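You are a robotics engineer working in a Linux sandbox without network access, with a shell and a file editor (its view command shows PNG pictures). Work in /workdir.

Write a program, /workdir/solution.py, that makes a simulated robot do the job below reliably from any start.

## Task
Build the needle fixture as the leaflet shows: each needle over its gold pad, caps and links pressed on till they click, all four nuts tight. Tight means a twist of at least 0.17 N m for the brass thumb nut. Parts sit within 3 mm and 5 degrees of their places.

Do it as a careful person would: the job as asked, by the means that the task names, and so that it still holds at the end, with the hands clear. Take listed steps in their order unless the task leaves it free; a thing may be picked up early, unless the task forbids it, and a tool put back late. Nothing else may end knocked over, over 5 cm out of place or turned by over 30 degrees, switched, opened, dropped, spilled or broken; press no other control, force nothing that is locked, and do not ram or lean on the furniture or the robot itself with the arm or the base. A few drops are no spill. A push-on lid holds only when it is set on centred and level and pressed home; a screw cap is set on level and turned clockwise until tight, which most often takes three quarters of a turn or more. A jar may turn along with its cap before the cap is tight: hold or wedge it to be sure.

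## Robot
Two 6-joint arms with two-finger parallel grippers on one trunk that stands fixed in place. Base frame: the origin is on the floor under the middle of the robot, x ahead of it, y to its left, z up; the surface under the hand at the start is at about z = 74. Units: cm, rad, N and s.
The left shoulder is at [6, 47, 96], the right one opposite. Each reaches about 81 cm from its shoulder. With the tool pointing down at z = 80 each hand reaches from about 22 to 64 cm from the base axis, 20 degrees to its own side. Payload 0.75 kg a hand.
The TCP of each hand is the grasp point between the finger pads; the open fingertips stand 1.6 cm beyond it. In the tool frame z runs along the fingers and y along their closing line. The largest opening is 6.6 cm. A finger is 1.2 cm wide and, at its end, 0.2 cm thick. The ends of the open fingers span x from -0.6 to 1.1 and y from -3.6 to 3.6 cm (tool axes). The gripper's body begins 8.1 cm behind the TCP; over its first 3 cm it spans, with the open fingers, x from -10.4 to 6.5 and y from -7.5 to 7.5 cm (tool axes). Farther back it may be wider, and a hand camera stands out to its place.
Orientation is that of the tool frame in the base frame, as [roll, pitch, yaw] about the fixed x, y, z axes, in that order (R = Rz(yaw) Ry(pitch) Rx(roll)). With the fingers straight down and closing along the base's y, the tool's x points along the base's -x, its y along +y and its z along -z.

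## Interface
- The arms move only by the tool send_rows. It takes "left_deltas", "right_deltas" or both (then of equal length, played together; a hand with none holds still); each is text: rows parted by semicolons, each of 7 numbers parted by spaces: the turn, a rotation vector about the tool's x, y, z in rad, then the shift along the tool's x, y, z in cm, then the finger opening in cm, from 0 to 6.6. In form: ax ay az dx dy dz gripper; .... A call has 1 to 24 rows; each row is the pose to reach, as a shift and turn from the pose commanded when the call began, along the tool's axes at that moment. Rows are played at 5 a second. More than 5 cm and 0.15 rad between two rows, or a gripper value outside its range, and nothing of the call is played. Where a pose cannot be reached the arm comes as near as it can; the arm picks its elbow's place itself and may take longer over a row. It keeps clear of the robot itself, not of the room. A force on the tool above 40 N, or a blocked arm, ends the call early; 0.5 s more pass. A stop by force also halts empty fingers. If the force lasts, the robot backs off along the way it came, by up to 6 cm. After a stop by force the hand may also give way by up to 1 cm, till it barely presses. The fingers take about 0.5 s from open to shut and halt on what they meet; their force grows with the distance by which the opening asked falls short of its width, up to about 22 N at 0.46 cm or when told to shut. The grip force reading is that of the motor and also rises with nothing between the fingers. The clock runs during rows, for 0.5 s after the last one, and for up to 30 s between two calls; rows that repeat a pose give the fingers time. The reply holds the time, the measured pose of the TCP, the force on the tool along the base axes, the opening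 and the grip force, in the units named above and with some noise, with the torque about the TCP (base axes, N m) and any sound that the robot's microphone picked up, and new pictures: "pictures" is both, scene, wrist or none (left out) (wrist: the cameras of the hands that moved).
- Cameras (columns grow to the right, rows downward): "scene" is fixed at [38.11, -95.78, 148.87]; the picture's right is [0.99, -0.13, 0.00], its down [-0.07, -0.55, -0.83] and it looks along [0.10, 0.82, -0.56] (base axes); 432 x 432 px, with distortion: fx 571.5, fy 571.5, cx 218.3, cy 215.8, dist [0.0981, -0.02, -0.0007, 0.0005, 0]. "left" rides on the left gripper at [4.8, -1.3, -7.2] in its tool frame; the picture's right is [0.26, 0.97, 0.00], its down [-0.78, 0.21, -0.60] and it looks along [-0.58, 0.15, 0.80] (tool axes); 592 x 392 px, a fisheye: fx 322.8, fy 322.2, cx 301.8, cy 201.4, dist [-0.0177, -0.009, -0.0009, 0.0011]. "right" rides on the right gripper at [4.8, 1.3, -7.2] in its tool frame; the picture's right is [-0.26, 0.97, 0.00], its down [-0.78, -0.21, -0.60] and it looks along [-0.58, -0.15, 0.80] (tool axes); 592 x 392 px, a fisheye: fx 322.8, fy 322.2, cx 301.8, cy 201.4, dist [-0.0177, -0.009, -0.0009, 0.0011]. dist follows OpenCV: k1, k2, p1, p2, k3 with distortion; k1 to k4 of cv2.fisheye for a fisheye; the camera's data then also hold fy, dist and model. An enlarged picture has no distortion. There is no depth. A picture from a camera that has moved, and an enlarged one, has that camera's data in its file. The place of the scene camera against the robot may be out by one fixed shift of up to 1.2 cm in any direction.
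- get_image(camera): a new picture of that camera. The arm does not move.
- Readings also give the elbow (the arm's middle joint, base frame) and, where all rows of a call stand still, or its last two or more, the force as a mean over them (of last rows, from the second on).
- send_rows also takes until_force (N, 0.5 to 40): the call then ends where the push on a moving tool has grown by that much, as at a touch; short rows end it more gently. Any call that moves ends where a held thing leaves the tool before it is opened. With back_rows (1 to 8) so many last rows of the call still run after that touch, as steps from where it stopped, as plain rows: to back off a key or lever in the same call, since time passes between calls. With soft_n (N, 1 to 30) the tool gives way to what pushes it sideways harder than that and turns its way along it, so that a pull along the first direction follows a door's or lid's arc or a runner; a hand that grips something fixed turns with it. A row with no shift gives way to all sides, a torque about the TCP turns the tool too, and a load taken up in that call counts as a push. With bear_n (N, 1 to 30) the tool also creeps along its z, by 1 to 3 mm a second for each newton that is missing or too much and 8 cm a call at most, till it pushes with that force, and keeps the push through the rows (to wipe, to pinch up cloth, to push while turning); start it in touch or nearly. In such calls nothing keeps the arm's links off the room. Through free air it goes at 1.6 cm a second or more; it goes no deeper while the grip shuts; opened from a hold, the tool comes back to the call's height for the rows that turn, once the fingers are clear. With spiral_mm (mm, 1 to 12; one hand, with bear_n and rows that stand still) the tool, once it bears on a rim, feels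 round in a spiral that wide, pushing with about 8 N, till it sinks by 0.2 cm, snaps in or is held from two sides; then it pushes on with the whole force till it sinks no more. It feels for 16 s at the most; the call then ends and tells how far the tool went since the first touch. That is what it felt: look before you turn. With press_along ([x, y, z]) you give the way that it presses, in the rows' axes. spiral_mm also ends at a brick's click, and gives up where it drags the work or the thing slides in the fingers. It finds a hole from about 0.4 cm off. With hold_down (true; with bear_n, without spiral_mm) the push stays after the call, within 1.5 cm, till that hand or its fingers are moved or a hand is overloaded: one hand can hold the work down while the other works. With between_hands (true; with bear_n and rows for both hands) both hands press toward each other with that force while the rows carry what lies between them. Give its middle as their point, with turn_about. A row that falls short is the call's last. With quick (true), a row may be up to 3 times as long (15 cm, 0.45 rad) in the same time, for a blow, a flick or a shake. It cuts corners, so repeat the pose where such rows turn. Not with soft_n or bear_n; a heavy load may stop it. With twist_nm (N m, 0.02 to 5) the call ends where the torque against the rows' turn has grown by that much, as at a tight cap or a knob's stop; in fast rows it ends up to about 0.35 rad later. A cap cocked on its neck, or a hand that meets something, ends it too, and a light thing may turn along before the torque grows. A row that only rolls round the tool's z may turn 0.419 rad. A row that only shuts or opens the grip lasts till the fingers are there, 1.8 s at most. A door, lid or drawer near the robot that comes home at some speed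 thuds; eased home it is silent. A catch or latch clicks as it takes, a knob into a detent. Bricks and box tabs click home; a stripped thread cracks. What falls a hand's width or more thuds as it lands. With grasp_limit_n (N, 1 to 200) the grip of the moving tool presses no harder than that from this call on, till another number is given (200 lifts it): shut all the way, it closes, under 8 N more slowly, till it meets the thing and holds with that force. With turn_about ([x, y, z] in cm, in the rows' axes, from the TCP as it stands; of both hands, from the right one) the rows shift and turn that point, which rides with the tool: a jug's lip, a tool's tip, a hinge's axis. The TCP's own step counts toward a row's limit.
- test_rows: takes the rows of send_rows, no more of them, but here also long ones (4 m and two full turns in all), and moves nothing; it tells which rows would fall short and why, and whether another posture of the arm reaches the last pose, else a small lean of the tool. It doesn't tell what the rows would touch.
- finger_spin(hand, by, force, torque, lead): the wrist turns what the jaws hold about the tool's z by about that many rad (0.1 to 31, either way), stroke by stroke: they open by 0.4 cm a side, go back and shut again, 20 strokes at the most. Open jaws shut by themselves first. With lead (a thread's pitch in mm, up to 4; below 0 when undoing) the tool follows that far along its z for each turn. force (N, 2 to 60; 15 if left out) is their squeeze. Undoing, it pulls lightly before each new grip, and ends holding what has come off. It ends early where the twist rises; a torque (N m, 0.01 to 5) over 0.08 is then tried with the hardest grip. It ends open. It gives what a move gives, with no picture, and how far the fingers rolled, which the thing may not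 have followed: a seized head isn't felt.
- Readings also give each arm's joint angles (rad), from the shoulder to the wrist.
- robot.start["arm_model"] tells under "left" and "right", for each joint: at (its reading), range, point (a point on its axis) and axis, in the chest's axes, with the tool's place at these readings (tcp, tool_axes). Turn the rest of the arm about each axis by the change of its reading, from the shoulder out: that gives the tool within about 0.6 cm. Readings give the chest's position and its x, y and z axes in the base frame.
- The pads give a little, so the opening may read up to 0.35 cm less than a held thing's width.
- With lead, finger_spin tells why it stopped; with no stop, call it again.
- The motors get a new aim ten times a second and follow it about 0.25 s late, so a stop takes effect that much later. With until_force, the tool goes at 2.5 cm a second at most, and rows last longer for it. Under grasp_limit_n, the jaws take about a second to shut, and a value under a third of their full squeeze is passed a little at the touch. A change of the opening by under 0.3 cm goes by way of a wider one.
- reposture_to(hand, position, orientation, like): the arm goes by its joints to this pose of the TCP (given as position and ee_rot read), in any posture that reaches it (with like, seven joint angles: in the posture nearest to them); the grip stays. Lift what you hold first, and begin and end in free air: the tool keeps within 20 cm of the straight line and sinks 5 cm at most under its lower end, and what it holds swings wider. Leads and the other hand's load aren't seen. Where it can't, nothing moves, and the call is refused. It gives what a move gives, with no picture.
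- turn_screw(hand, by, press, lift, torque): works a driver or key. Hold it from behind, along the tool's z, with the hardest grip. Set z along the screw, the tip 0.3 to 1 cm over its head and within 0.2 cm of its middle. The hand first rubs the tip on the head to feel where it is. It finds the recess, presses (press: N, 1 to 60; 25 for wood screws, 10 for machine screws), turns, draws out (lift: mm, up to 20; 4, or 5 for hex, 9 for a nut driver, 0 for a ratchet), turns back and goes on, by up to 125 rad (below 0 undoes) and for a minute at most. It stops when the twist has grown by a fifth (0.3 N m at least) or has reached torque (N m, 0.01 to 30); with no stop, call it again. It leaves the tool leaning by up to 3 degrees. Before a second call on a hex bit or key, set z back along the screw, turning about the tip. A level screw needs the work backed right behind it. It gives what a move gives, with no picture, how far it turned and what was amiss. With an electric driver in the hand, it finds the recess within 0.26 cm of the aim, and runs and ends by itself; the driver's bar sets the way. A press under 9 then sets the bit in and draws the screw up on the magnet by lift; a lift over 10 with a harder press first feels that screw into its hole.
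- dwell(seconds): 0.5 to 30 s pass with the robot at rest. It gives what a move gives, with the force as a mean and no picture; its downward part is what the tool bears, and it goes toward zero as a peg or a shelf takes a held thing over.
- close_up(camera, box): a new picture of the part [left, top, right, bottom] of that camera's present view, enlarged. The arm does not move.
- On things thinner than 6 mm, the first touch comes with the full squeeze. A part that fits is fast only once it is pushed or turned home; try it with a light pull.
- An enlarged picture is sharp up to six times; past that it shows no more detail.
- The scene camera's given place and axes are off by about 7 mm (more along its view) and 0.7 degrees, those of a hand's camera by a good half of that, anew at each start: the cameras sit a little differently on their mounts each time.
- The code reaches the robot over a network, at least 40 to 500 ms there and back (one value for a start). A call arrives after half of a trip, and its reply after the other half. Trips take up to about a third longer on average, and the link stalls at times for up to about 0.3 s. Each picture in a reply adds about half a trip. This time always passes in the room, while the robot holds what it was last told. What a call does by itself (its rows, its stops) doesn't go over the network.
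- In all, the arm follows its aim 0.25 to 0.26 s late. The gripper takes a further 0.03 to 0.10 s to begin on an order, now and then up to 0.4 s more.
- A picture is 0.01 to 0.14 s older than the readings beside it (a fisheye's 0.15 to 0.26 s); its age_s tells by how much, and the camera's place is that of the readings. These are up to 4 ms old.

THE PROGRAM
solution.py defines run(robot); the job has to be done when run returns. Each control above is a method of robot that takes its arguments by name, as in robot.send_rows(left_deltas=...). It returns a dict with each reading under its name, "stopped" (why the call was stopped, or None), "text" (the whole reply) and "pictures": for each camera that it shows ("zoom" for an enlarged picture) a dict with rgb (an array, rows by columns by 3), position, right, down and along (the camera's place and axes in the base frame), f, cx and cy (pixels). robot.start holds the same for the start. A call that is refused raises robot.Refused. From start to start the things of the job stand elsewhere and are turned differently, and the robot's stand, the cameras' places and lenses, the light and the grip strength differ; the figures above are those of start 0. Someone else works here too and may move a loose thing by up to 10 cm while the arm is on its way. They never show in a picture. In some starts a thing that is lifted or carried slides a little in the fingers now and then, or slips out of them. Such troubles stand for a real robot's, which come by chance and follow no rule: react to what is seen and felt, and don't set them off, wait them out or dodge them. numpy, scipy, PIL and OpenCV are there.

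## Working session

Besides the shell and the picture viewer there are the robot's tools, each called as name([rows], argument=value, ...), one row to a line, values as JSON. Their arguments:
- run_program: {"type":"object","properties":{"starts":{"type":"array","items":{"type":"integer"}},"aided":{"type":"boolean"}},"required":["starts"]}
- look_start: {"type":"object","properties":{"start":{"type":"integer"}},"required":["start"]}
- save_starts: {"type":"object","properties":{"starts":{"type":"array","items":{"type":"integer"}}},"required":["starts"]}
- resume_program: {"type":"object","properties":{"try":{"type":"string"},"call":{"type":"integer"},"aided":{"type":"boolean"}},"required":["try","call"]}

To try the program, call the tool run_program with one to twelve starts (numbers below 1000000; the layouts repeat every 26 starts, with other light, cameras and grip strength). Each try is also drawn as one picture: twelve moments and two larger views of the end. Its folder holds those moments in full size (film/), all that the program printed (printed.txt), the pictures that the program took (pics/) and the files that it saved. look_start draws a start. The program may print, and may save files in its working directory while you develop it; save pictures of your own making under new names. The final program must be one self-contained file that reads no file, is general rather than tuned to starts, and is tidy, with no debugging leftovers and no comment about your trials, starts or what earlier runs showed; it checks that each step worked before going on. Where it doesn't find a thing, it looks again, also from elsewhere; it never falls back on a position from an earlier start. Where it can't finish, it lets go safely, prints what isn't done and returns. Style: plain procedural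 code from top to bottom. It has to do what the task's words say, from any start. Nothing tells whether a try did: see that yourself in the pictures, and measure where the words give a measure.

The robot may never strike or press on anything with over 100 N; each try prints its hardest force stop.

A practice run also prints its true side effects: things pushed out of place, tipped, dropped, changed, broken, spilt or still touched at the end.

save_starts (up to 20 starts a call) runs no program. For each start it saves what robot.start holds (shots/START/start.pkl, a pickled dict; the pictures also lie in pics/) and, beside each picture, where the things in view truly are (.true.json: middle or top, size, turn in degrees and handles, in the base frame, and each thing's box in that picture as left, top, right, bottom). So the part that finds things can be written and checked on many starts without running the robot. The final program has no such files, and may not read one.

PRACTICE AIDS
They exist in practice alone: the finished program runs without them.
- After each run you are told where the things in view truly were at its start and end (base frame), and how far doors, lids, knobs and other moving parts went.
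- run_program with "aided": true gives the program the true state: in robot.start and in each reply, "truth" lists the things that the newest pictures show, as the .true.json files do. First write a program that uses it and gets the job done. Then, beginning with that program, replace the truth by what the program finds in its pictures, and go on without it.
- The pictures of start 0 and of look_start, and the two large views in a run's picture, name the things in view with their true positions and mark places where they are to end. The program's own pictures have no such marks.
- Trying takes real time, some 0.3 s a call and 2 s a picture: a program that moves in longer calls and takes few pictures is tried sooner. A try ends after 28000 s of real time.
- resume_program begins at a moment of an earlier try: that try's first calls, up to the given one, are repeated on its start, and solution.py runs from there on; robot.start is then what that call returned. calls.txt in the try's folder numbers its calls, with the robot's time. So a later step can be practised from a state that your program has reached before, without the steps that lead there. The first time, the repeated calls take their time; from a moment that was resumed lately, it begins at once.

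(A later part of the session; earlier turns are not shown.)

```bash
cd /workdir; cat src/00_head.py src/04_steps.py src/55_map.py src/57_stock.py
```

```text
"""Builds the needle fixture.  Lengths are in cm and angles in rad."""
from functools import cache
from itertools import product

import cv2
import numpy as np
from numpy.linalg import inv
from scipy import fft
from scipy.spatial import cKDTree
from scipy.spatial.transform import Rotation

# The arms.
JOINTS = [0, 1, 3, 4, 5, 6]
OPEN = 6.6
TIP_IN_TOOL = (0.3, 0.0, 1.6)
LAG_LOW = np.array([-2.5, -0.66, -13.0, -3.0, -4.0, -2.5]) / 1000
LAG_HIGH = np.array([2.5, -0.1, -3.0, 3.0, 3.0, 2.5]) / 1000
STIFFNESS = 28500
ERROR_SPREAD = np.array([0.015, 0.01, 0.02, 0.05, 0.05, 0.05, 0.7, 0.7, 0.7, 0.006, 0.006, 0.006,
                         0.7, 0.7, 0.4, 0.006, 0.006, 0.003, 0.004, 0.006, 0.006])
ARM_NOISE = np.repeat([0.02, 0.001], 3)
# One finger, from the middle of its tip's inner edge: its outline, and solids that hold it.
FINGER_OUTLINE = [[0.495, 0.018, 0.018], [-0.495, 0.0, -0.018], [0.486, 0.175, 0.049],
                  [1.123, 1.51, -3.1], [-1.601, 0.307, -3.1]]
FINGER_HULLS = [
    [[0.5, 0, 0], [-0.5, 0, 0], [0.5, 0.18, 0.05], [-0.5, 0.18, 0.05], [1.35, 0.4, -4.2], [1.35, 2.0, -4.2],
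     [-2.0, 0.4, -4.2], [-2.0, 2.0, -4.2]],
    [[1.5, 0.4, -4.2], [1.5, 3.0, -4.2], [-2.0, 0.4, -4.2], [-2.0, 3.0, -4.2], [2.0, 0.4, -7.5], [2.0, 3.0, -7.5],
     [-3.0, 0.6, -7.5], [-3.0, 3.0, -7.5]],
]
# Points on the gripper's body, its motor and its camera, and on their way in.
HAND_BODY = [point for xs, half, count, zs in (((-3, 0, 2.5), 7.5, 7, (-9.7,)), ((-3, 2.5), 7.5, 5, (-12.7, -17.7)),
                                               ((-7.5, -5.2), 2.0, 3, (-9.7,)), ((-10.4,), 2.0, 3, (-11, -18)),
                                               ((3.5,), 2.8, 3, (-7.3,)), ((6.5,), 2.8, 3, (-8.5, -11, -16.5)))
             for point in product(xs, np.linspace(-half, half, count), zs)]

# The pictures: the least slope of an edge, and the merits from which a part is faint, likely, found and sure.
EDGE_SLOPE = 0.6
FAINT = 0.38
LIKELY = 0.52
FOUND = 0.57
SURE = 0.66

# The bench and the base.
TABLE = 74.0
PLATE_TOP = TABLE + 1.1
PLATE_HALF = np.array([7.5, 10.0])
AHEAD = np.array([52.0, 0.0, PLATE_TOP])
CARRY = TABLE + 10
OWN_STAND = 24.0
# Distance, angle ahead of the fingers, lean, turn and roll of the views that measure an arm.
CALIBRATION_VIEWS = [(34, 0.55, 0.1, 0.0, 0.0), (28, 0.5, 0.15, -0.6, 0.2), (25, 0.3, 0.5, -0.3, -0.2),
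                     (30, 0.15, 0.6, 0.2, 0.1), (26, 0.5, 0.1, 0.5, -0.2), (38, 0.75, -0.1, 0.2, 0.0),
                     (25, 0.6, 0.0, -0.1, 0.0), (30, 0.4, 0.3, 0.4, 0.0), (30, 0.4, 0.3, -0.4, 0.0),
                     (34, 0.3, 0.5, 0.0, 0.0)]
# Places round the base over which the table is searched.
SURVEY = [(8, 0), (-6, 14), (8, 14), (8, 27), (-6, 27), (-20, 27), (-20, 14),
          (-20, 0), (-20, -14), (-20, -27), (-6, -27), (8, -27), (8, -14), (-6, -14)]
# The map of the table: its corner, its size in cells, and the heights at which it tells what is solid.
MAP_LOW = np.array([18.0, -62.0])
MAP_SIZE = (280, 496)
CELL = 0.25
LEVELS = np.arange(1.0, 15.0)

# The base, in its own axes, from the top of its plate.
STUDS = [(5.2, y) for y in (7.2, 2.4, -2.4, -7.2)]
PINS = [(-3, y) for y in (5.6, -5.6)]
SOCKETS = [(-6.2, y) for y in (8.75, 6.85, -6.85, -8.75)]
ARM_YAWS = [np.arctan2(pad - y, -1.4 - x) for (x, y), pad in zip(STUDS, (3, 1, -1, -3))]
BASE = {"solids": [(0, 0, -1.1, 0, *PLATE_HALF)] + [(*at, 0, 4.0, 0.3) for at in STUDS]
        + [(*at, 0, 2.2, 0.3) for at in PINS] + [(*at, 0, 1.15, 0.55) for at in SOCKETS]
        + [(x + 3 * np.cos(yaw), y + 3 * np.sin(yaw), 0, 3.25, 0.75) for (x, y), yaw in zip(STUDS, ARM_YAWS)]}
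# The leaflet's steps: a part, its x, y, z and yaw on the base, and how far over that it first touches.
STEPS = ([("nest", (-3, 0, 0, QUARTER), 2.2), ("board", (-3, 0, 1.0, -QUARTER), 0.25)]
         + [("cap", (*at, 1.24, 0), 1.0) for at in PINS]
         + [("red link", (-6.2, 7.8, 0, QUARTER), 1.15), ("black link", (-6.2, -7.8, 0, QUARTER), 1.15)]
         + [("pillar", (*at, 0, 0), 4.0) for at in STUDS]
         + [(colour + " arm", (*at, 2.4, yaw), 1.6)
            for colour, at, yaw in zip(("red", "yellow", "green", "black"), STUDS, ARM_YAWS)]
         + [("nut", (*at, 3.3, 0), 0.7) for at in STUDS])
WIDE = ("nest", "board")
SNAPS = ("cap", "red link", "black link")
# The twist at which a nut counts as tight, and the fingertips' height over its seat while they turn it.
NUT_TWIST = 0.21
NUT_GRIP = 0.8

# Ways to hold a part: where the pads touch, where the fingertips then are (across and past that), the widths along
# y and z there, the hand's headings, its largest lean, its rolls, and a cost; from 5 on the part can't be fitted so.
# For reach or room, the hand may come at some with a skew (tilt, turn and shift) that the shutting fingers take out.
ROUND = np.arange(36) * np.pi / 18
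ALONG = np.array([0, np.pi])
SIDES = np.arange(4) * QUARTER
SQUARE = [(0, 0, 0)]
TURNED = SQUARE + [(0, way * turn, 0) for way in (-1, 1) for turn in (0.25, 0.5, 0.75)]
SKEWED = TURNED + [(turn, 0, 0) for _, turn, _ in TURNED[1:]]
ASIDE = SQUARE + [(way * tilt, 0, way * shift) for way in (-1, 1) for tilt, shift in ((0.28, 0), (0, 1.25), (0, 1.7))]
GRIPS = {
    "nest": [((x, 0, 0.75), (0, 0.45), (5.66, 0), ALONG, 0.8, [0], SQUARE, abs(x) / 4) for x in (0, -2.4, 2.4)]
            + [((x, 0, 0.7), (0, 0.5), (1.87, 0), ALONG, 0.5, [0], SQUARE, 12) for x in (-5.75, 5.75)],
    "board": [((0, -0.9, 1.1), (0, 0.5), (1.47, 0), ALONG, 0.9, [0], TURNED, 0),
              ((0, -0.9, 1.1), (0, 0.5), (2.18, 0), ALONG + QUARTER, 0.9, [0], SQUARE, 0.5)],
    "cap": [((0, 0, 1.15), (0, 0.45), (1.57, 0), ROUND, 0.9, [0], ASIDE, 0),
            ((0, 0, 0.12), (0, 0.3), (3.2, 0), ROUND, 3.2, [0], SQUARE, 7)],
    "pillar": [((0, 0, 1.7), (0, 0.6), (1.58, 0), ROUND, 2.5, [0], ASIDE, 0),
               ((0, 0, 1.8), (0, 0.2), (1.58, 0), ROUND, 0.9, [0], SQUARE, 14)],
    "nut": [((0, 0, 1.3), (0.33, 1.0), (2.38, 0), ROUND, 0, [0], SQUARE, 0),
            ((0, 0, 1.35), (0, 0.6), (2.38, 0), ROUND, 3.2, [0], ASIDE, 5),
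            ((0, 0, 1.35), (0, 0.25), (2.38, 0), ROUND, 0.9, [0], SQUARE, 14),
            ((0, 0, 0.35), (0, 0.25), (1.64, 0), ROUND, 3.2, [0], SQUARE, 14)],
    "link": [((0, 0, 2.4), (0, 0.5), (1.08, 0), ALONG, 1.7, [0], TURNED, 0),
             ((0, 0, 2.2), (0, 0.4), (2.98, 0), ALONG + QUARTER, 3.2, [0], SQUARE, 1)],
    "arm": [((0, 0, 0.55), (0, 0.3), (1.79, 0), np.pi + np.array([0, -0.4, 0.4]), 0.9, [0], SQUARE, 0),
            ((0, 0, 0.55), (0, 0.3), (1.79, 0), [0, -0.4, 0.4], 0.9, [0], SQUARE, 5),
            ((0, 0, 0.44), (0, 0.2), (1.79, 0.89), ALONG, 0.9, SIDES[1:], SQUARE, 5),
            ((0, 0, 0.44), (0, -0.35), (1.79, 0.89), ALONG, 0.5, SIDES[1::2], SQUARE, 13),
            ((2.0, 0, 0.44), (0, 0.25), (0.57, 0.84), ALONG, 0.9, SIDES, SKEWED, 7),
            ((4.5, 0, 0.44), (0, 0.25), (0.57, 0.84), ALONG, 0.9, SIDES, SKEWED, 7)],
    "socket": [((0, 0, 0.7), (0, 0.4), (1.1, 0), ROUND, 0.9, [0], SQUARE, 0)],
}
# How a held part may have moved: its slide along the fingers, the spread of x, y, z, pitch and swivel, and a doubt.
SLIDES = [(0.0, (0.12, 0.02, 0.0, 0.0, 0.05), 0.0), (0.1, (0.15, 0.02, 0.15, 0.0, 0.05), 0.03),
          (0.5, (0.2, 0.02, 0.2, 0.0, 0.05), 0.03), (0.1, (0.25, 0.02, 0.25, 0.12, 0.15), 0.14)]


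# ---------------------------------------------------------------- a map of the table

def map_points(z, step=1):
    x, y = np.mgrid[0:MAP_SIZE[0]:step, 0:MAP_SIZE[1]:step] * CELL + MAP_LOW[:, None, None]
    return np.dstack([x, y, np.full(x.shape, z)])


def cells_of(points):
    cells = np.clip(np.round((points[..., :2] - MAP_LOW) / CELL).astype(int), 0, np.subtract(MAP_SIZE, 1))
    return cells[..., 0], cells[..., 1]


def widened(layer, distance):
    size = 2 * int(round(distance / CELL)) + 1
    return cv2.dilate(layer.astype(np.float32), cv2.getStructuringElement(cv2.MORPH_ELLIPSE, (size, size)))


def table_colour(views, plate):
    """The table's colour for one camera, taken from round the base."""
    corners = plate_corners(plate, 3.0, TABLE - PLATE_TOP)
    ring = np.concatenate([line(a, b, 0.5)[:, :3] for a, b in zip(corners, np.roll(corners, 1, axis=0))])
    colours = []
    for view in views:
        pixels = project(view, ring)
        colours.append(sample(view["rgb"], pixels[None])[0][shown(view, pixels)])
    colours = np.log(np.concatenate(colours) + 10.0)
    grey = np.ptp(colours, axis=1) < 0.2
    colours = colours[grey] if grey.sum() > 20 else colours
    return np.median(colours[colours[:, 1] >= np.percentile(colours[:, 1], 40)], axis=0)


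def bare_table(view, colour):
    """The pixels that show the table: wide, smooth stretches of its colour."""
    level = np.log(softened(view, 0.7 + view["f"] / 900) + 10) - colour
    slope = np.hypot(cv2.Sobel(level, -1, 1, 0), cv2.Sobel(level, -1, 0, 1)).max(axis=2) / 8 * view["f"] / 34
    bare = (np.ptp(level, axis=2) < 0.1) & (np.abs(level[..., 1] + 0.05) < 0.42) & (slope < 0.35)
    bare &= view["clear"] > 0.015
    _, labels, stats, _ = cv2.connectedComponentsWithStats(bare.astype(np.uint8), connectivity=4)
    return (bare & (stats[labels, cv2.CC_STAT_AREA] > (0.2 * view["f"]) ** 2)).astype(np.uint8)


def note_heights(bench, view, colour):
    """Strikes from the map whatever the view looks through on its way to the bare table; gives the bare pixels."""
    bare = bare_table(view, colour)
    for level, z in zip(bench["solid"], LEVELS):
        points = map_points(TABLE + z, 2)[level]
        if len(points):
            pixels = np.clip(project(view, points), 0, np.subtract(bare.shape[::-1], 1)).astype(int)
            level[level] = bare[pixels[:, 1], pixels[:, 0]] == 0
    return bare


def note_table(bench, view, colour):
    """The same for a view from above, which also tells where the table is free."""
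    pixels = project(view, map_points(TABLE).reshape(-1, 3)).reshape(MAP_SIZE + (2,))
    bench["free"] |= sample(note_heights(bench, view, colour), pixels) > 0


def heights(things):
    """How high some shapes, each at its pose, stand over each cell of the table."""
    layer = np.zeros(MAP_SIZE, np.float32)
    for shape, pose in things:
        points = apply(pose, body_of(shape, 0.18))
        np.maximum.at(layer, cells_of(points), np.maximum(points[:, 2] - TABLE, 0.05))
    return layer


def shapes_of(parts):
    return [(SHAPES[part["kind"]], part["pose"]) for part in parts]


def on_base(bench, plate):
    """The base and what is fitted to it, were it at plate."""
    return [(BASE, plate)] + [(SHAPES[part["kind"]], plate @ part["goal"]) for part in bench["fitted"]]


def note_clutter(bench):
    """Notes where things that are no part of the job stand, and how high they may be."""
    bench["free"] |= widened(heights(on_base(bench, bench["plate"]) + shapes_of(bench["parts"])) > 0, 1.2) > 0
    _, labels, stats, _ = cv2.connectedComponentsWithStats((~bench["free"]).astype(np.uint8))
    bench["free"] |= stats[labels, cv2.CC_STAT_AREA] < 1.5 / CELL ** 2
    top = cv2.resize(np.cumprod(bench["solid"], axis=0).sum(axis=0).astype(np.float32), MAP_SIZE[::-1])
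    bench["front edge"] = np.argmax(bench["free"].sum(axis=1) > 30 / CELL) + int(1.5 / CELL)
    top[:bench["front edge"]] = 0
    bench["clutter"] = top * ~bench["free"]


def obstacles(things, clutter):
    """Height maps of what the hand must not touch, should keep off, had better keep off, and might touch."""
    layer = heights(things)
    layer[:int((OWN_STAND - MAP_LOW[0]) / CELL)] = 10
    layers = np.dstack([layer, widened(layer, 0.5), widened(layer, 1.2),
                        cv2.GaussianBlur(widened(clutter, 0.5), (0, 0), 2)])
    return np.where(layers > 0, layers, [-0.4, -1, -1, -1]).astype(np.float32)


# ---------------------------------------------------------------- the loose parts

def place_of(part):
    return apply(part["pose"], middle_of(SHAPES[part["kind"]]))


def box_round(centre, radius):
    return np.asarray(centre) + radius * np.r_[np.eye(3), -np.eye(3)]


def look_at(robot, arm, part, extra):
    return look(robot, arm, box_round(place_of(part), radius_of(SHAPES[part["kind"]]) + extra))


def over_plate(plate, points, extra=0.0):
    return (np.abs(apply(inv(plate), points)[..., :2]) < PLATE_HALF + extra).all(axis=-1)


def others_than(bench, part):
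    return [other for other in bench["parts"] if other is not part]


def count_of(bench, kind):
    return sum(part["kind"] == kind for part in bench["parts"] + bench["fitted"])


def lacking(bench, kind):
    return count_of(bench, kind) < SHAPES[kind]["count"]


def rivals(bench, kind, pose):
    """The known parts that fill the room of one at pose, or are where an arm's ring would be; some lie on others."""
    core, found = apply(pose, core_of(SHAPES[kind])), []
    for part in bench["parts"] + [dict(part, pose=bench["plate"] @ part["goal"]) for part in bench["fitted"]]:
        other, T = part["kind"], part["pose"]
        if ("arm" in kind and other in WIDE) or ("arm" in other and kind in WIDE) or (kind, other) == ("board", "nest"):
            continue
        if (("arm" in kind and np.linalg.norm((T - pose)[:2, 3]) < 1.2)
                or (cKDTree(apply(T, body_of(SHAPES[other]))).query(core)[0] < 0.4).mean() > 0.4):
            found.append(part)
    return found


def taken(bench, kind, pose, merit=1.0):
    """Whether the room at pose is taken; a doubtful part yields to a clearly better find of another kind."""
    return any(part["kind"] == kind or part.get("merit", 1.0) > min(SURE, merit - 0.12)
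               for part in rivals(bench, kind, pose))


def add_part(bench, find):
    for part in rivals(bench, find["kind"], find["pose"]):
        note("  displaces", part["kind"])  #D
        lose(bench, part)
    bench["parts"].append(find)


def views_of(views, centre, radius):
    """The views that show most of a ball, the nearest to straight above it first."""
    def fault(view):
        way = view["frame"][:3, 3] - centre
        return 3 * (1 - shown(view, project(view, box_round(centre, radius))).mean()) - way[2] / np.linalg.norm(way)
    return [view for view in sorted(views, key=fault) if fault(view) < 0.2]


def hemmed_in(bench, kind, pose):
    """The doubt about a part with no bare table round it; only the needle arms have a rack to lie on."""
    if "arm" in kind:
        return 0.0
    around = circle(0, 0, 0, radius_of(SHAPES[kind]) + 1.0)[:, :3] + apply(pose, middle_of(SHAPES[kind]))
    return 0.6 * max(0.0, 0.45 - (bench["free"][cells_of(around)] | over_plate(bench["plate"], around)).mean())


def examine(bench, views, kind, guess, rolls):
    """A part fitted to the views near guess, with its merit and that of the view in which it shows least."""
    if "arm" in kind:
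        pose = make_out_arm(views, kind, guess, rolls)
        merits = [merit_of([view], kind, pose) for view in views]
        doubt = 0.08 * (len(views) == 1)
    else:
        depth = 0.8 if over_plate(bench["plate"], apply(guess, middle_of(SHAPES[kind]))) else 0.05
        groups = [views] if depth > 0.5 else [[view] for view in views]
        poses = [make_out(group, kind, [guess], 0.3, depth, depth / 10) for group in groups]
        merits = [merit_of(group, kind, pose) for group, pose in zip(groups, poses)]
        pose = poses[np.argmax(merits)]
        doubt = hemmed_in(bench, kind, pose)
    merit = 0.68 * max(merits) + 0.32 * min(merits) - doubt
    return {"kind": kind, "pose": pose, "merit": merit, "weakest": min(merits)}


def examine_askew(bench, views, kind, guess):
    """The same for a part that is propped on something at a slant."""
    pose = make_out_askew(views, kind, guess)
    merits = [merit_of([view], kind, pose) for view in views]
    merit = np.mean(merits) - hemmed_in(bench, kind, pose) - 0.04
    return {"kind": kind, "pose": pose, "merit": merit, "weakest": min(merits)}


def odds(bench, find):
    """A find's merit, with more if it lies where the table was bare and less if that place has come to nothing."""
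    core = apply(find["pose"], core_of(SHAPES[find["kind"]]))
    bare = (bench["free"][cells_of(core)] & ~over_plate(bench["plate"], core)).mean()
    near = max(1.5, radius_of(SHAPES[find["kind"]]))
    tries = sum(np.linalg.norm(place_of(find) - place) < near for kind, place in bench["tried"] if kind == find["kind"])
    drab = SHAPES[find["kind"]]["colour"] in ("black", "steel", "white")
    return find["merit"] + (0.08 if drab else 0.15) * bare - 0.05 * tries


def inspect(robot, bench, part):
    """The part as two close views show it, in whichever way it rests."""
    kind, centre = part["kind"], place_of(part)
    arm, views = call_on(robot, bench, nearest_arm(bench, centre)), []
    for lean, roll in ((0.0, 0.3), (0.35, -0.35), (0.2, 0.0)):
        if len(views) < 2 and view_from(robot, arm, centre, 23, 0.3, lean, 0.0, roll):
            views.append(look_at(robot, arm, part, 2.0))
    if not views:
        return part
    finds = [examine(bench, views, kind, part["pose"], 4)]
    if finds[0]["merit"] < SURE and "arm" not in kind:
        for rest in SHAPES[kind]["rests"]:
            spots = sorted(spot(views[0], SHAPES[kind], rest, centre, 1.5), key=lambda item: -item[0])
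            finds += [examine(bench, views, kind, pose, 4) for _, pose in spots[:1]]
        best = max(finds, key=lambda find: find["merit"])
        if FAINT - 0.1 < best["merit"] < SURE and len(views) == 2:
            finds.append(examine_askew(bench, views, kind, best["pose"]))
    return max(finds, key=lambda find: find["merit"])


def candidates(bench, views, kind, rest, anywhere):
    """The best places for a part that rests so, each fitted to its view and to one more."""
    shape, finds, tried = SHAPES[kind], [], []
    spots = [(score - hemmed_in(bench, kind, pose), pose, view) for view in views
             for score, pose in spot(view, shape, rest, view["target"], 11)]
    for score, pose, view in sorted(spots, key=lambda item: -item[0]):
        centre = apply(pose, middle_of(shape))
        enough = sum(find["merit"] > SURE + 0.1 for find in finds) >= shape["count"]
        if enough or score < 0.4 or len(tried) >= shape["count"] + (11 if anywhere else 4):
            break
        if (all(np.linalg.norm((centre - other)[:2]) > 0.3 * radius_of(shape) + 0.7 for other in tried)
                and (anywhere or not over_plate(bench["plate"], centre, -1.0)) and not taken(bench, kind, pose)):
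            tried.append(centre)
            second = views_of([other for other in views if other is not view], centre, 0.8 * radius_of(shape))[:1]
            finds.append(examine(bench, [view] + second, kind, pose, 1 if lean_of(pose) < 1 else 2))
    return finds


def take_stock(robot, bench, views, kind, anywhere):
    """Adds the parts of a kind that the views show, the likeliest rest first; gives what stays in doubt."""
    finds, doubts = [], []
    for rest in SHAPES[kind]["rests"] + [None]:
        if rest and lacking(bench, kind):
            finds = sorted(finds + candidates(bench, views, kind, rest, anywhere), key=lambda find: -odds(bench, find))
        least = FAINT if rest is None else LIKELY if "arm" in kind else SURE
        while finds and odds(bench, finds[0]) > least and lacking(bench, kind) and len(doubts) < 5:
            find = closer = finds.pop(0)
            if taken(bench, kind, find["pose"]):
                continue
            if find["merit"] < SURE or "arm" in kind:
                closer = inspect(robot, bench, find)
                note("inspect %s %.2f -> %.2f odds %.2f" % (kind, find["merit"], closer["merit"], odds(bench, closer)), place_of(closer).round(1), "lean %.0f" % np.degrees(lean_of(closer["pose"])))  #D
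            if odds(bench, closer) > FOUND and not taken(bench, kind, closer["pose"], closer["merit"]):
                add_part(bench, closer)
            else:
                doubts.append(dict(closer if closer["merit"] > find["merit"] - 0.1 else find,
                                   merit=(find["merit"] + closer["merit"]) / 2))
    return doubts


def survey(robot, bench, targets, kinds, turn=0.0, anywhere=False):
    """Maps the table round each target and looks there for what is lacking of these kinds; gives the doubts."""
    TAG[0] = "survey"  #D
    views = []
    for target in targets:
        arm = call_on(robot, bench, nearest_arm(bench, target))
        view = look_down(robot, arm, target, turn)
        if view is not None:
            note_table(bench, view, arm["table"])
            note_heights(bench, look(robot, arm), arm["table"])
            views.append(view)
    TAG[0] = "inspect"  #D
    doubts = [find for kind in kinds for find in take_stock(robot, bench, views, kind, anywhere)]
    note_clutter(bench)
    return doubts


def search(robot, bench, kind, needed=False):
    """Looks for a part where it was last seen, round there and everywhere; if it is needed, a faint one will do."""
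    everywhere = apply(bench["first plate"], np.c_[SURVEY, np.zeros(len(SURVEY))])
    rounds = [(everywhere, 0.4, LIKELY)] + [(everywhere + [4, -5, 0], -0.4, FAINT)] * needed
    if kind in bench["last seen"]:
        last = bench["last seen"][kind]
        rounds = [(last + [[0, -4, 0], [0, 4, 0]], 0.0, FOUND),
                  (last + [[8, 8, 0], [8, -8, 0], [-8, -8, 0], [-8, 8, 0]], 0.5, FOUND)] + rounds
    known, doubts = count_of(bench, kind), []
    for targets, turn, least in rounds:
        if count_of(bench, kind) > known or not lacking(bench, kind):
            break
        note("search", kind, len(targets))  #D
        doubts += survey(robot, bench, targets, [kind], turn, True)
        doubts = [find for find in doubts if not taken(bench, kind, find["pose"], find["merit"])]
        best = max(doubts, key=lambda find: odds(bench, find), default=None)
        if count_of(bench, kind) == known and best and odds(bench, best) > least:
            add_part(bench, best)
            bench["tried"].append((kind, place_of(best)))
            note("  doubtful %.2f" % best["merit"], place_of(best).round(1))  #D
    return count_of(bench, kind) > known


def lose(bench, part):
    """Strikes off a part that isn't where it was thought to be, so that it is looked for next."""
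    bench["parts"] = others_than(bench, part)
    bench["last seen"][part["kind"]] = place_of(part)
    bench["lost"].append(part["kind"])


def lying_on(bench, part):
    """A part that lies on this one, or None."""
    mine = heights(shapes_of([part]))
    for other in others_than(bench, part):
        if "arm" in other["kind"] and place_of(other)[2] > place_of(part)[2]:
            if ((heights(shapes_of([other])) > 0) & (mine > 0)).sum() > 3:
                return other
    return None
```

```bash
cd /workdir; cat src/60_plan.py; cat dev/c2.py dev/c3.py; for s in 124 134 136 138 142; do echo == $s; ls runs/033_start$s/pics | wc -l; wc -l runs/033_start$s/calls.txt; uniq -c runs/033_start$s/printed.txt | cut -c1-110 | head -30; done
```

```text
# ---------------------------------------------------------------- choosing grips and places

@cache
def grips_for(kind):
    """All the ways to hold a kind of part, in its axes; swivel is an axis about which the pads leave it free."""
    grips = []
    for touch, (across, past), (wide, high), turns, most, rolls, skews, cost in GRIPS[kind.split()[-1]]:
        leans = np.arange(-int(most / 0.15), int(most / 0.15) + 1) * 0.15
        for turn, lean, roll, (tilt, twist, shift), spare in product(turns, leans, rolls, skews, (1.6, 0.8)):
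            side, hand = frame(touch, rot([roll, 0, 0])), hand_frame((0, 0, 0), turn, lean) @ frame((across, 0, past))
            width = wide * abs(np.cos(roll)) + high * abs(np.sin(roll))
            span = width + 0.6 * abs(tilt) + 2.0 * abs(twist)
            extra = 0.8 * (spare < 1) + 5 * (abs(lean) > 0.46 and cost < 5) + np.abs([tilt, twist, shift]) @ [20, 26, 4]
            skew = frame(R=rot([tilt * np.cos(turn), tilt * np.sin(turn), twist]))
            approach = side @ skew @ hand @ frame((0, shift, 0))
            grips.append((side @ hand, approach, touch, (0, 0, "arm" in kind and width > 1.5),
                          width, span, min(OPEN, span + spare + 2 * abs(shift)), 0.45 - 0.5 * abs(tilt), cost + extra))
    fields = [("frame", float, (4, 4)), ("approach", float, (4, 4)), ("touch", float, 3), ("swivel", float, 3)]
    return np.array(grips, dtype=fields + [(name, float) for name in ("width", "span", "opening", "give", "cost")])


def off_table(tips, grips):
    """The fingertips' frames raised so that the open fingers clear the table, and the cost of so shallow a grip."""
    drop = 0.5 * np.abs(tips[..., 2, 0]) + (grips["opening"] / 2 + 0.18) * np.abs(tips[..., 2, 1])
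    lift = np.maximum(0, TABLE + 0.12 + drop - tips[..., 2, 3])
    tips = tips.copy()
    tips[..., 2, 3] += lift
    return tips, np.where(lift < grips["give"], 3 * lift, np.inf)


@cache
def hand_points():
    """Points on the fingers, then on the body, and how each moves along y with the width held and the opening."""
    (low, high), upper = np.array(FINGER_HULLS[0]).reshape(2, 4, 3), np.array(FINGER_HULLS[1]).reshape(2, 4, 3)
    finger = np.concatenate([low + t * (high[[0, 2, 1, 3]] - low) for t in (0, 0.15, 0.3, 0.5, 0.75, 1)]
                            + [upper.mean(axis=0)[[0, 2, 1, 3]]])
    outer = np.tile([0, 0, 0.5, 0.5], 7)
    still = np.zeros(len(HAND_BODY))
    return (np.r_[finger, finger * [1, -1, 1], HAND_BODY],
            np.r_[0.5 - outer, outer - 0.5, still], np.r_[outer, -outer, still])


def steep_enough(tips):
    """Whether the hand may lean so; further when the fingertips are well above the table."""
    return tips[..., 2, 2] < np.where(tips[..., 2, 3] > TABLE + 4.5, -0.4, -0.6)


def hand_costs(arm, tips, grips, layers):
    """How awkward each fingertip frame is: leaning, near the joints' stops or near things; inf if it won't do."""
    shape = tips.shape[:-2]
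    tips, grips = tips.reshape(-1, 4, 4), np.broadcast_to(grips, shape).ravel()
    costs = np.full(len(tips), np.inf)
    rows = np.nonzero(steep_enough(tips))[0]
    margin = margin_of(arm, rough_joints(arm, tips[rows]))
    rows, margin = rows[margin > 0], margin[margin > 0]
    points, by_width, by_opening = hand_points()
    fingers, body = slice(-len(HAND_BODY)), slice(-len(HAND_BODY), None)
    for first in range(0, len(rows), 2000):
        some, slack = rows[first:first + 2000], margin[first:first + 2000]
        local = np.tile(points, (len(some), 1, 1))
        local[..., 1] += grips["width"][some, None] * by_width + grips["opening"][some, None] * by_opening
        world = local @ tips[some, :3, :3].transpose(0, 2, 1) + tips[some, None, :3, 3]
        tops = layers[cells_of(world)]
        tops[:, body, 0] = tops[:, body, 2].clip(1.0)
        depth = (tops - (world[..., 2:] - TABLE)).clip(0)
        hazard = depth[:, body, 3] / LEVELS[-1]
        cost = (depth.max(axis=1).clip(0, 0.5)[:, 1:3] @ [4, 1.2] + 3 * np.tanh(depth[:, fingers, 3].sum(axis=1) / 12)
                + 55 * hazard.max(axis=1) + hazard.sum(axis=1)
                + 5 * (1 + tips[some, 2, 2]) + 6 * np.maximum(0, 0.2 - slack) + 500 * np.maximum(0, 0.03 - slack))
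        costs[some] = np.where(depth[..., 0].max(axis=1) > 0.1, np.inf, cost)
    return costs.reshape(shape)


def clutter_near(bench, point):
    """The clutter's heights; what a part at point lies on or beside can't be high."""
    near = np.linalg.norm(map_points(0)[..., :2] - point[:2], axis=2) < 3.5
    return np.where(near, bench["clutter"].clip(0, 2.0), bench["clutter"])


def room_for(bench, part):
    things = on_base(bench, bench["plate"]) + shapes_of(others_than(bench, part))
    return obstacles(things, clutter_near(bench, place_of(part)))


def taking_costs(arm, poses, grips, layers):
    """The cost of coming along the fingers to a part at each pose with each grip, and the fingertips' frames."""
    tips, shallow = off_table(poses @ grips["approach"], grips)
    costs = hand_costs(arm, tips, grips, layers) + grips["cost"] + shallow
    able = np.isfinite(costs)
    costs[able] += np.where(margin_of(arm, rough_joints(arm, backed(tips[able], 8.0))) > -0.22, 0, np.inf)
    return costs, tips


def pick_costs(bench, arm, part, layers):
    """The cost of taking a part with each of its grips; those like one that has missed cost more."""
    costs, tips = taking_costs(arm, part["pose"], grips_for(part["kind"]), layers)
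    for tip in bench["missed"]:
        costs += 5 * np.exp(-((tips - tip)[:, :3] ** 2 @ [3, 3, 3, 0.5]).sum(axis=1))
    return costs


def turns_of(kind):
    period = SHAPES[kind]["period"] or np.pi / 12
    return np.array([frame(R=rot_z(turn)) for turn in np.arange(0, 2 * np.pi - 1e-3, period)])


def site_costs(bench, arm, step, grips, plate):
    """The cost of fitting a part, held with each of the grips, at each of the turns at which it fits."""
    kind, goal, _ = step
    tips = (plate @ flat_frame(*goal) @ turns_of(kind))[:, None] @ grips["frame"]
    costs = hand_costs(arm, tips, grips, obstacles(on_base(bench, plate), bench["clutter"])) + 8 * (1 + tips[..., 2, 2])
    roll = -arm["sign"] * rough_joints(arm, tips)[..., 5]
    return costs + (3 * np.maximum(0, roll + 0.3) if kind == "nut" else 0.1 * np.abs(roll))


def fitting_costs(bench, arm, step, plate):
    """The same for all the grips of a part, at the best turn."""
    grips = grips_for(step[0])
    costs = np.full(len(grips), np.inf)
    costs[grips["cost"] < 5] = site_costs(bench, arm, step, grips[grips["cost"] < 5], plate).min(axis=0)
    return costs


def direct_way(bench, part, step):
    """The cost, arm and grip with which a part is best taken and fitted in one go; no grip if that is too awkward."""
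    layers, ways, easiest = room_for(bench, part), [], np.inf
    for arm in bench["arms"]:
        costs = pick_costs(bench, arm, part, layers)
        easiest = min(easiest, costs.min())
        costs += fitting_costs(bench, arm, step, bench["plate"])
        ways.append((costs.min(), arm, grips_for(part["kind"])[costs.argmin()]))
    cost, arm, grip = min(ways, key=lambda way: way[0])
    return cost, arm, grip if cost < max(11, easiest + 5) else None


def free_places(bench, arm, part, rest, outcome):
    """Random poses in which to let go of a part, those in which it ends, and how cramped or near the edge each is."""
    shape = SHAPES[part["kind"]]
    used = heights(on_base(bench, bench["plate"]) + shapes_of(others_than(bench, part))) > 0
    room = cv2.distanceTransform((bench["free"] & ~used & ~bench["reserved"]).astype(np.uint8), cv2.DIST_L2, 5) * CELL
    reach = np.linalg.norm(map_points(0)[..., :2] - arm["points"][1, :2], axis=2)
    spots = map_points(0)[(room > 1.0) & (reach < 70) & (map_points(0)[..., 0] < bench["first plate"][0, 3] + 9)]
    if not len(spots):
        return np.zeros((0, 4, 4)), np.zeros((0, 4, 4)), np.zeros(0)
    places = np.tile(np.eye(4), (8000, 1, 1))
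    places[:, :3, 3] = RANDOM.choice(spots, len(places))
    places[:, :3, :3] = Rotation.from_rotvec(RANDOM.uniform(-np.pi, np.pi, (len(places), 1)) * [0, 0, 1]).as_matrix()
    start, end = resting(shape, rest), resting(shape, outcome)
    start[:2, 3] = end[:2, 3]
    body = apply(end, body_of(shape, 1.2))
    rows, columns = cells_of(body @ places[:, :3, :3].transpose(0, 2, 1) + places[:, None, :3, 3])
    gaps, inward = room[rows, columns].min(axis=1), (rows.min(axis=1) - bench["front edge"]) * CELL
    cramped = 1.5 * np.maximum(0, 2.0 - gaps) + 0.5 * np.maximum(0, 5.0 - inward)
    chosen = np.nonzero(gaps > 0.7)[0][:700]
    return places[chosen] @ start, places[chosen] @ end, cramped[chosen]


def fewer(costs, count):
    """The indices of some of the cheapest of the finite costs, chosen with a little chance."""
    order = np.argsort(costs + RANDOM.uniform(0, 2.5, len(costs)))[:count]
    return order[np.isfinite(costs[order])]


def onward_costs(bench, step, poses, layers, upright):
    """The cost of going on from each pose: of fitting the part from there, or else of standing it up."""
    kind, goal, _ = step
    grips, worker = grips_for(kind), nearest_arm(bench, apply(bench["planned plate"], goal[:3]))
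    costs = 25 + 0.5 * np.abs(np.linalg.norm(poses[:, :2, 3] - worker["points"][1, :2], axis=1) - 45)
    rights = [suited(kind, rest, outcome, grips) for rest, outcome, extra in ways_down(kind) if extra < 20]
    down = grips["frame"][:, :3, 2] @ poses[0, 2, :3] < -0.6
    for arm in bench["arms"]:
        if upright:
            after = fitting_costs(bench, arm, step, bench["planned plate"])
        else:
            after = np.where(np.any(rights, axis=0), 8.0, np.inf)
        some = fewer(np.where(down, after + grips["cost"], np.inf), 50)
        if len(some):
            then = taking_costs(arm, poses[:, None], grips[some], layers)[0] + after[some]
            costs = np.minimum(costs, then.min(axis=1))
    return costs


def tipping(tips):
    """Whether one finger lies so far over the other that it tips a part over as the hand draws away."""
    return np.abs(tips[..., 2, 1]) > 0.72


def drawn_aside(tips):
    """The fingertips' frames drawn level toward the lower finger's side."""
    aside = tips.copy()
    aside[..., :2, 3] -= 5 * tips[..., :2, 1] * tips[..., 2:3, 1]
    return aside


def ways_down(kind):
    """The rests in which a part may be let go, each with the rest that it then falls or is tipped into, and a cost."""
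    upright, lying = SHAPES[kind]["rests"][0], 2.04 if kind == "cap" else QUARTER
    rests = [(upright, 0), ((np.pi, 0, 0), 80)] + [((0, 0.6, 0), 8)] * (kind == "cap")
    for side in (-1, 1):
        rests.append(((side * lying, 0.07 * ("arm" in kind), 0), 40))
        if "link" in kind or not SHAPES[kind]["period"]:
            rests.append(((0, side * lying, 0), 40 if "link" in kind else 25))
    ways = [(rest, rest, cost) for rest, cost in rests]
    if "arm" in kind:
        ways += [((0.7, -0.1, 0), upright, 8), ((-0.7, -0.1, 0), upright, 8), ((0, -1.3, 0), upright, 19)]
    return sorted(ways, key=lambda way: way[2])


def suited(kind, rest, outcome, grips):
    """Which grips let the hand hold a part in a rest, and tip it over from there if and only if that is meant."""
    tips = resting(SHAPES[kind], rest) @ grips["frame"]
    if rest[0] != outcome[0]:
        return steep_enough(tips) & tipping(tips) & (grips["touch"][:, 0] == 0)
    return steep_enough(tips) & ~tipping(tips)


def best_put(bench, arm, part, grips, costs):
    """The cost, the grip and the pose with which a part is best set down on its way to the base."""
    kind = part["kind"]
    step = next(step for step in STEPS[len(bench["fitted"]):] + STEPS if step[0] == kind)
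    layers = obstacles(on_base(bench, bench["plate"]) + shapes_of(others_than(bench, part)), bench["clutter"])
    strict = layers.copy()
    strict[..., 0] = np.maximum(layers[..., 2], widened((bench["clutter"] + 1.5) * ~bench["free"], 1.2) - 0.4)
    best = (np.inf, None, None)
    for rest, outcome, extra in ways_down(kind):
        tipped, some = rest[0] != outcome[0], fewer(np.where(suited(kind, rest, outcome, grips), costs, np.inf), 20)
        if not len(some) or costs[some].min() + extra > best[0] - 3:
            continue
        poses, ends, cramped = free_places(bench, arm, part, rest, outcome)
        tips = poses[:, None] @ grips["frame"][some]
        totals = hand_costs(arm, tips, grips[some], strict if tipped else layers) + costs[some] + cramped[:, None]
        if tipped:
            totals += hand_costs(arm, drawn_aside(tips), grips[some], strict) + cramped[:, None]
        able = np.isfinite(totals).any(axis=1)
        if able.any():
            poses, ends, totals = poses[able], ends[able], totals[able]
            far = np.linalg.norm(poses[:, :2, 3] - place_of(part)[:2], axis=1)
            totals += (onward_costs(bench, step, ends, layers, extra < 20) + extra + 0.02 * far)[:, None]
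            i, j = np.unravel_index(totals.argmin(), totals.shape)
            best = min(best, (totals[i, j], grips[some[j]], poses[i]), key=lambda way: way[0])
    return best


def relay_way(bench, part):
    """The cost, arm and grip with which a part is best taken to a better place, if need be with a tight squeeze."""
    layers, ways = room_for(bench, part), []
    for _ in range(3):
        for arm in bench["arms"]:
            cost, grip, _ = best_put(bench, arm, part, grips_for(part["kind"]), pick_costs(bench, arm, part, layers))
            ways.append((cost, arm, grip))
        if any(grip is not None for _, _, grip in ways):
            break
        layers[..., 0] = -widened(-layers[..., 0], CELL)
    return min(ways, key=lambda way: way[0])
import sys,glob,os,cv2,json,numpy as np
run,a,b=sys.argv[1],int(sys.argv[2]),int(sys.argv[3]); out=sys.argv[4]; S=int(sys.argv[5]) if len(sys.argv)>5 else 160
fs=sorted(glob.glob('/workdir/runs/%s/pics/*.png'%run.replace('/','_start')),key=lambda f:int(os.path.basename(f).split('_')[0]))
ims=[]
for f in fs:
    n=int(os.path.basename(f).split('_')[0])
    if a<=n<=b and 'zoom' in f:
        im=cv2.imread(f); h,w=im.shape[:2]; s=S/max(h,w); im=cv2.resize(im,(int(w*s),int(h*s)),interpolation=cv2.INTER_AREA)
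        c=np.zeros((S,S,3),np.uint8); c[:im.shape[0],:im.shape[1]]=im
        cv2.putText(c,str(n),(2,12),0,0.45,(0,0,0),3); cv2.putText(c,str(n),(2,12),0,0.45,(0,255,255),1); ims.append(c)
W=1600//S
while len(ims)%W: ims.append(np.zeros((S,S,3),np.uint8))
cv2.imwrite('/workdir/pics/'+out,np.vstack([np.hstack(ims[i:i+W]) for i in range(0,len(ims),W)])); print(len(ims))
from g3 import *
def upended(shape,pose):
    m=middle_of(shape); return pose@frame(m,rot([np.pi,0,0]))@frame(-m)
def pic(run,n,like,width=6.6):
    f='/workdir/runs/%s/pics/%03d_zoom'%(run,n); p=json.load(open(f+'.json')); p['rgb']=cv2.imread(f+'.png')[:,:,::-1].copy()
    v={k:p[k] for k in ('rgb','f','cx','cy')}; v.update(frame=picture_frame(p),read=picture_frame(p),tip=like['tip'],width=width,q=like['q'],n=n); v['clear']=clear_of_fingers(v); return v
sh=SHAPES['nut']
if __name__=='__main__':
  res=[]
  for f in sorted(glob.glob('/workdir/runs/03[01]*/log.pkl'))[int(sys.argv[1])::2]:
    d=pickle.load(open(f,'rb'))
    for v in d['views']:
        if v['tag']=='take nut' and 'fit' in v and v['width']>5:
            v['rgb']=cv2.imdecode(v['jpg'],1)[:,:,::-1].copy(); v['clear']=clear_of_fingers(v); v['least']=0.6; like=v
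            pose=v['fit'][1]; a=merit_of([v],'nut',pose); b=merit_of([v],'nut',make_out([v],'nut',[upended(sh,pose)],0.3))
            res.append(a-b)
            if a-b<0.12 or pose[2,2]<0.9: print(f.split('/')[3],v['call'],'zz %.1f  %.2f flipped %.2f'%(pose[2,2],a,b))
  print(len(res),np.percentile(res,[0,5,25,50,100]))
  v=pic('032_start128',900,like); v['least']=0.6
  h,w=v['rgb'].shape[:2]; ray=v['frame'][:3,:3]@[(0.47*w-v['cx'])/v['f'],(0.6*h-v['cy'])/v['f'],1]; c=v['frame'][:3,3]+ray*(75-v['frame'][2,3])/ray[2]
  g=shifted(resting(sh,(0,0,0)),[c[0],c[1],0]); pose=make_out([v],'nut',[g,shifted(g,[.5,0,0]),shifted(g,[-.5,0,0])],0.3,0.3)
  print(merit_of([v],'nut',pose),merit_of([v],'nut',make_out([v],'nut',[upended(sh,pose)],0.3)),pose[:3,3])
== 124
436
865 runs/033_start124/calls.txt
      4 Trying again: the yellow arm doesn't lie as it did
      1 Trying again: something lies where the yellow arm was to go
      7 Trying again: out of the right arm's reach
      1 Trying again: something lies where the yellow arm was to go
      1 Trying again: out of the right arm's reach
      8 Trying again: something lies where the yellow arm was to go
      1 Trying again: out of the right arm's reach
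      2 Trying again: something lies where the yellow arm was to go
      1 Trying again: out of the right arm's reach
      1 Trying again: something lies where the yellow arm was to go
      1 Not done: yellow arm, green arm, black arm, nut, nut, nut, nut
== 134
610
997 runs/033_start134/calls.txt
      1 Trying again: stopped in row 2 (left hand): the held thing left the tool; the commanded pose is now th
      1 Trying again: stopped in row 5 (right hand): the held thing left the tool; the commanded pose is now t
      1 Trying again: the green arm isn't in place
      1 Trying again: the green arm doesn't lie as it did
      1 Stopped: no green arm is to be found
      1 Not done: green arm, black arm, nut, nut, nut, nut
== 136
648
971 runs/033_start136/calls.txt
      1 Trying again: stopped in row 5 (right hand): the held thing left the tool; the commanded pose is now t
      1 Trying again: stopped in row 8 (right hand): the held thing left the tool; the commanded pose is now t
      3 Trying again: stopped in row 10 (right hand): the held thing left the tool; the commanded pose is now 
      1 Trying again: stopped in row 8 (right hand): the held thing left the tool; the commanded pose is now t
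      1 Trying again: no way to move the pillar
      1 Trying again: the fingers didn't get hold of the pillar
     15 Trying again: no way to move the pillar
      1 Not done: pillar, red arm, yellow arm, green arm, black arm, nut, nut, nut, nut
== 138
430
547 runs/033_start138/calls.txt
      1 Trying again: the red link doesn't lie as it did
      1 Stopped: no red link is to be found
      1 Not done: red link, black link, pillar, pillar, pillar, pillar, red arm, yellow arm, green arm, black 
== 142
380
697 runs/033_start142/calls.txt
      1 Trying again: the fingers didn't get hold of the red link
      9 Trying again: the fingers didn't get hold of the red arm
      1 Trying again: out of the left arm's reach
      1 Trying again: the fingers didn't get hold of the red arm
      1 Trying again: out of the left arm's reach
      1 Trying again: the fingers didn't get hold of the red arm
      1 Trying again: out of the left arm's reach
      6 Trying again: no way to move the red arm
      1 Not done: red arm, yellow arm, green arm, black arm, nut, nut, nut, nut
```

```bash
cd /workdir; ls runs/033_start124 runs/033_start124/film; for s in 124 134 136 138 142; do ls runs/033_start$s/pics/*.png | sed 's/.*\///' | sort -n | tail -1; done; head -c 600 runs/033_start124/calls.txt; python3 dev/c2.py 033/124 560 870 a.png 160
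```

```text
runs/033_start124:
calls.txt
film
film.png
pics
printed.txt
solution.py

runs/033_start124/film:
00_0s.png
01_51s.png
02_96s.png
03_165s.png
04_263s.png
05_419s.png
06_651s.png
07_806s.png
08_996s.png
09_1227s.png
10_1520s.png
11_1854s.png
927_zoom.png
1061_right.png
1035_zoom.png
599_right.png
754_zoom.png
1 2.4 s reposture_to
2 4.3 s reposture_to
3 4.5 s get_image
4 8.2 s send_rows
5 8.4 s get_image
6 8.8 s close_up
7 11.2 s send_rows
8 11.4 s close_up
9 14.7 s send_rows
10 14.9 s close_up
11 18.3 s send_rows
12 18.6 s close_up
13 21.0 s send_rows
14 21.2 s close_up
15 23.9 s send_rows
16 24.1 s close_up
17 26.5 s send_rows
18 26.8 s close_up
19 29.2 s send_rows
20 29.4 s close_up
21 33.4 s send_rows
22 36.8 s send_rows
23 37.0 s close_up
24 40.9 s send_rows
25 41.1 s close_up
26 44.5 s send_rows
27 44.7 s close_up
28 47.5 s send_rows
29 47.7 s close_up
30 50.5 s send_rows
31 50.8 s close_up
3270
```

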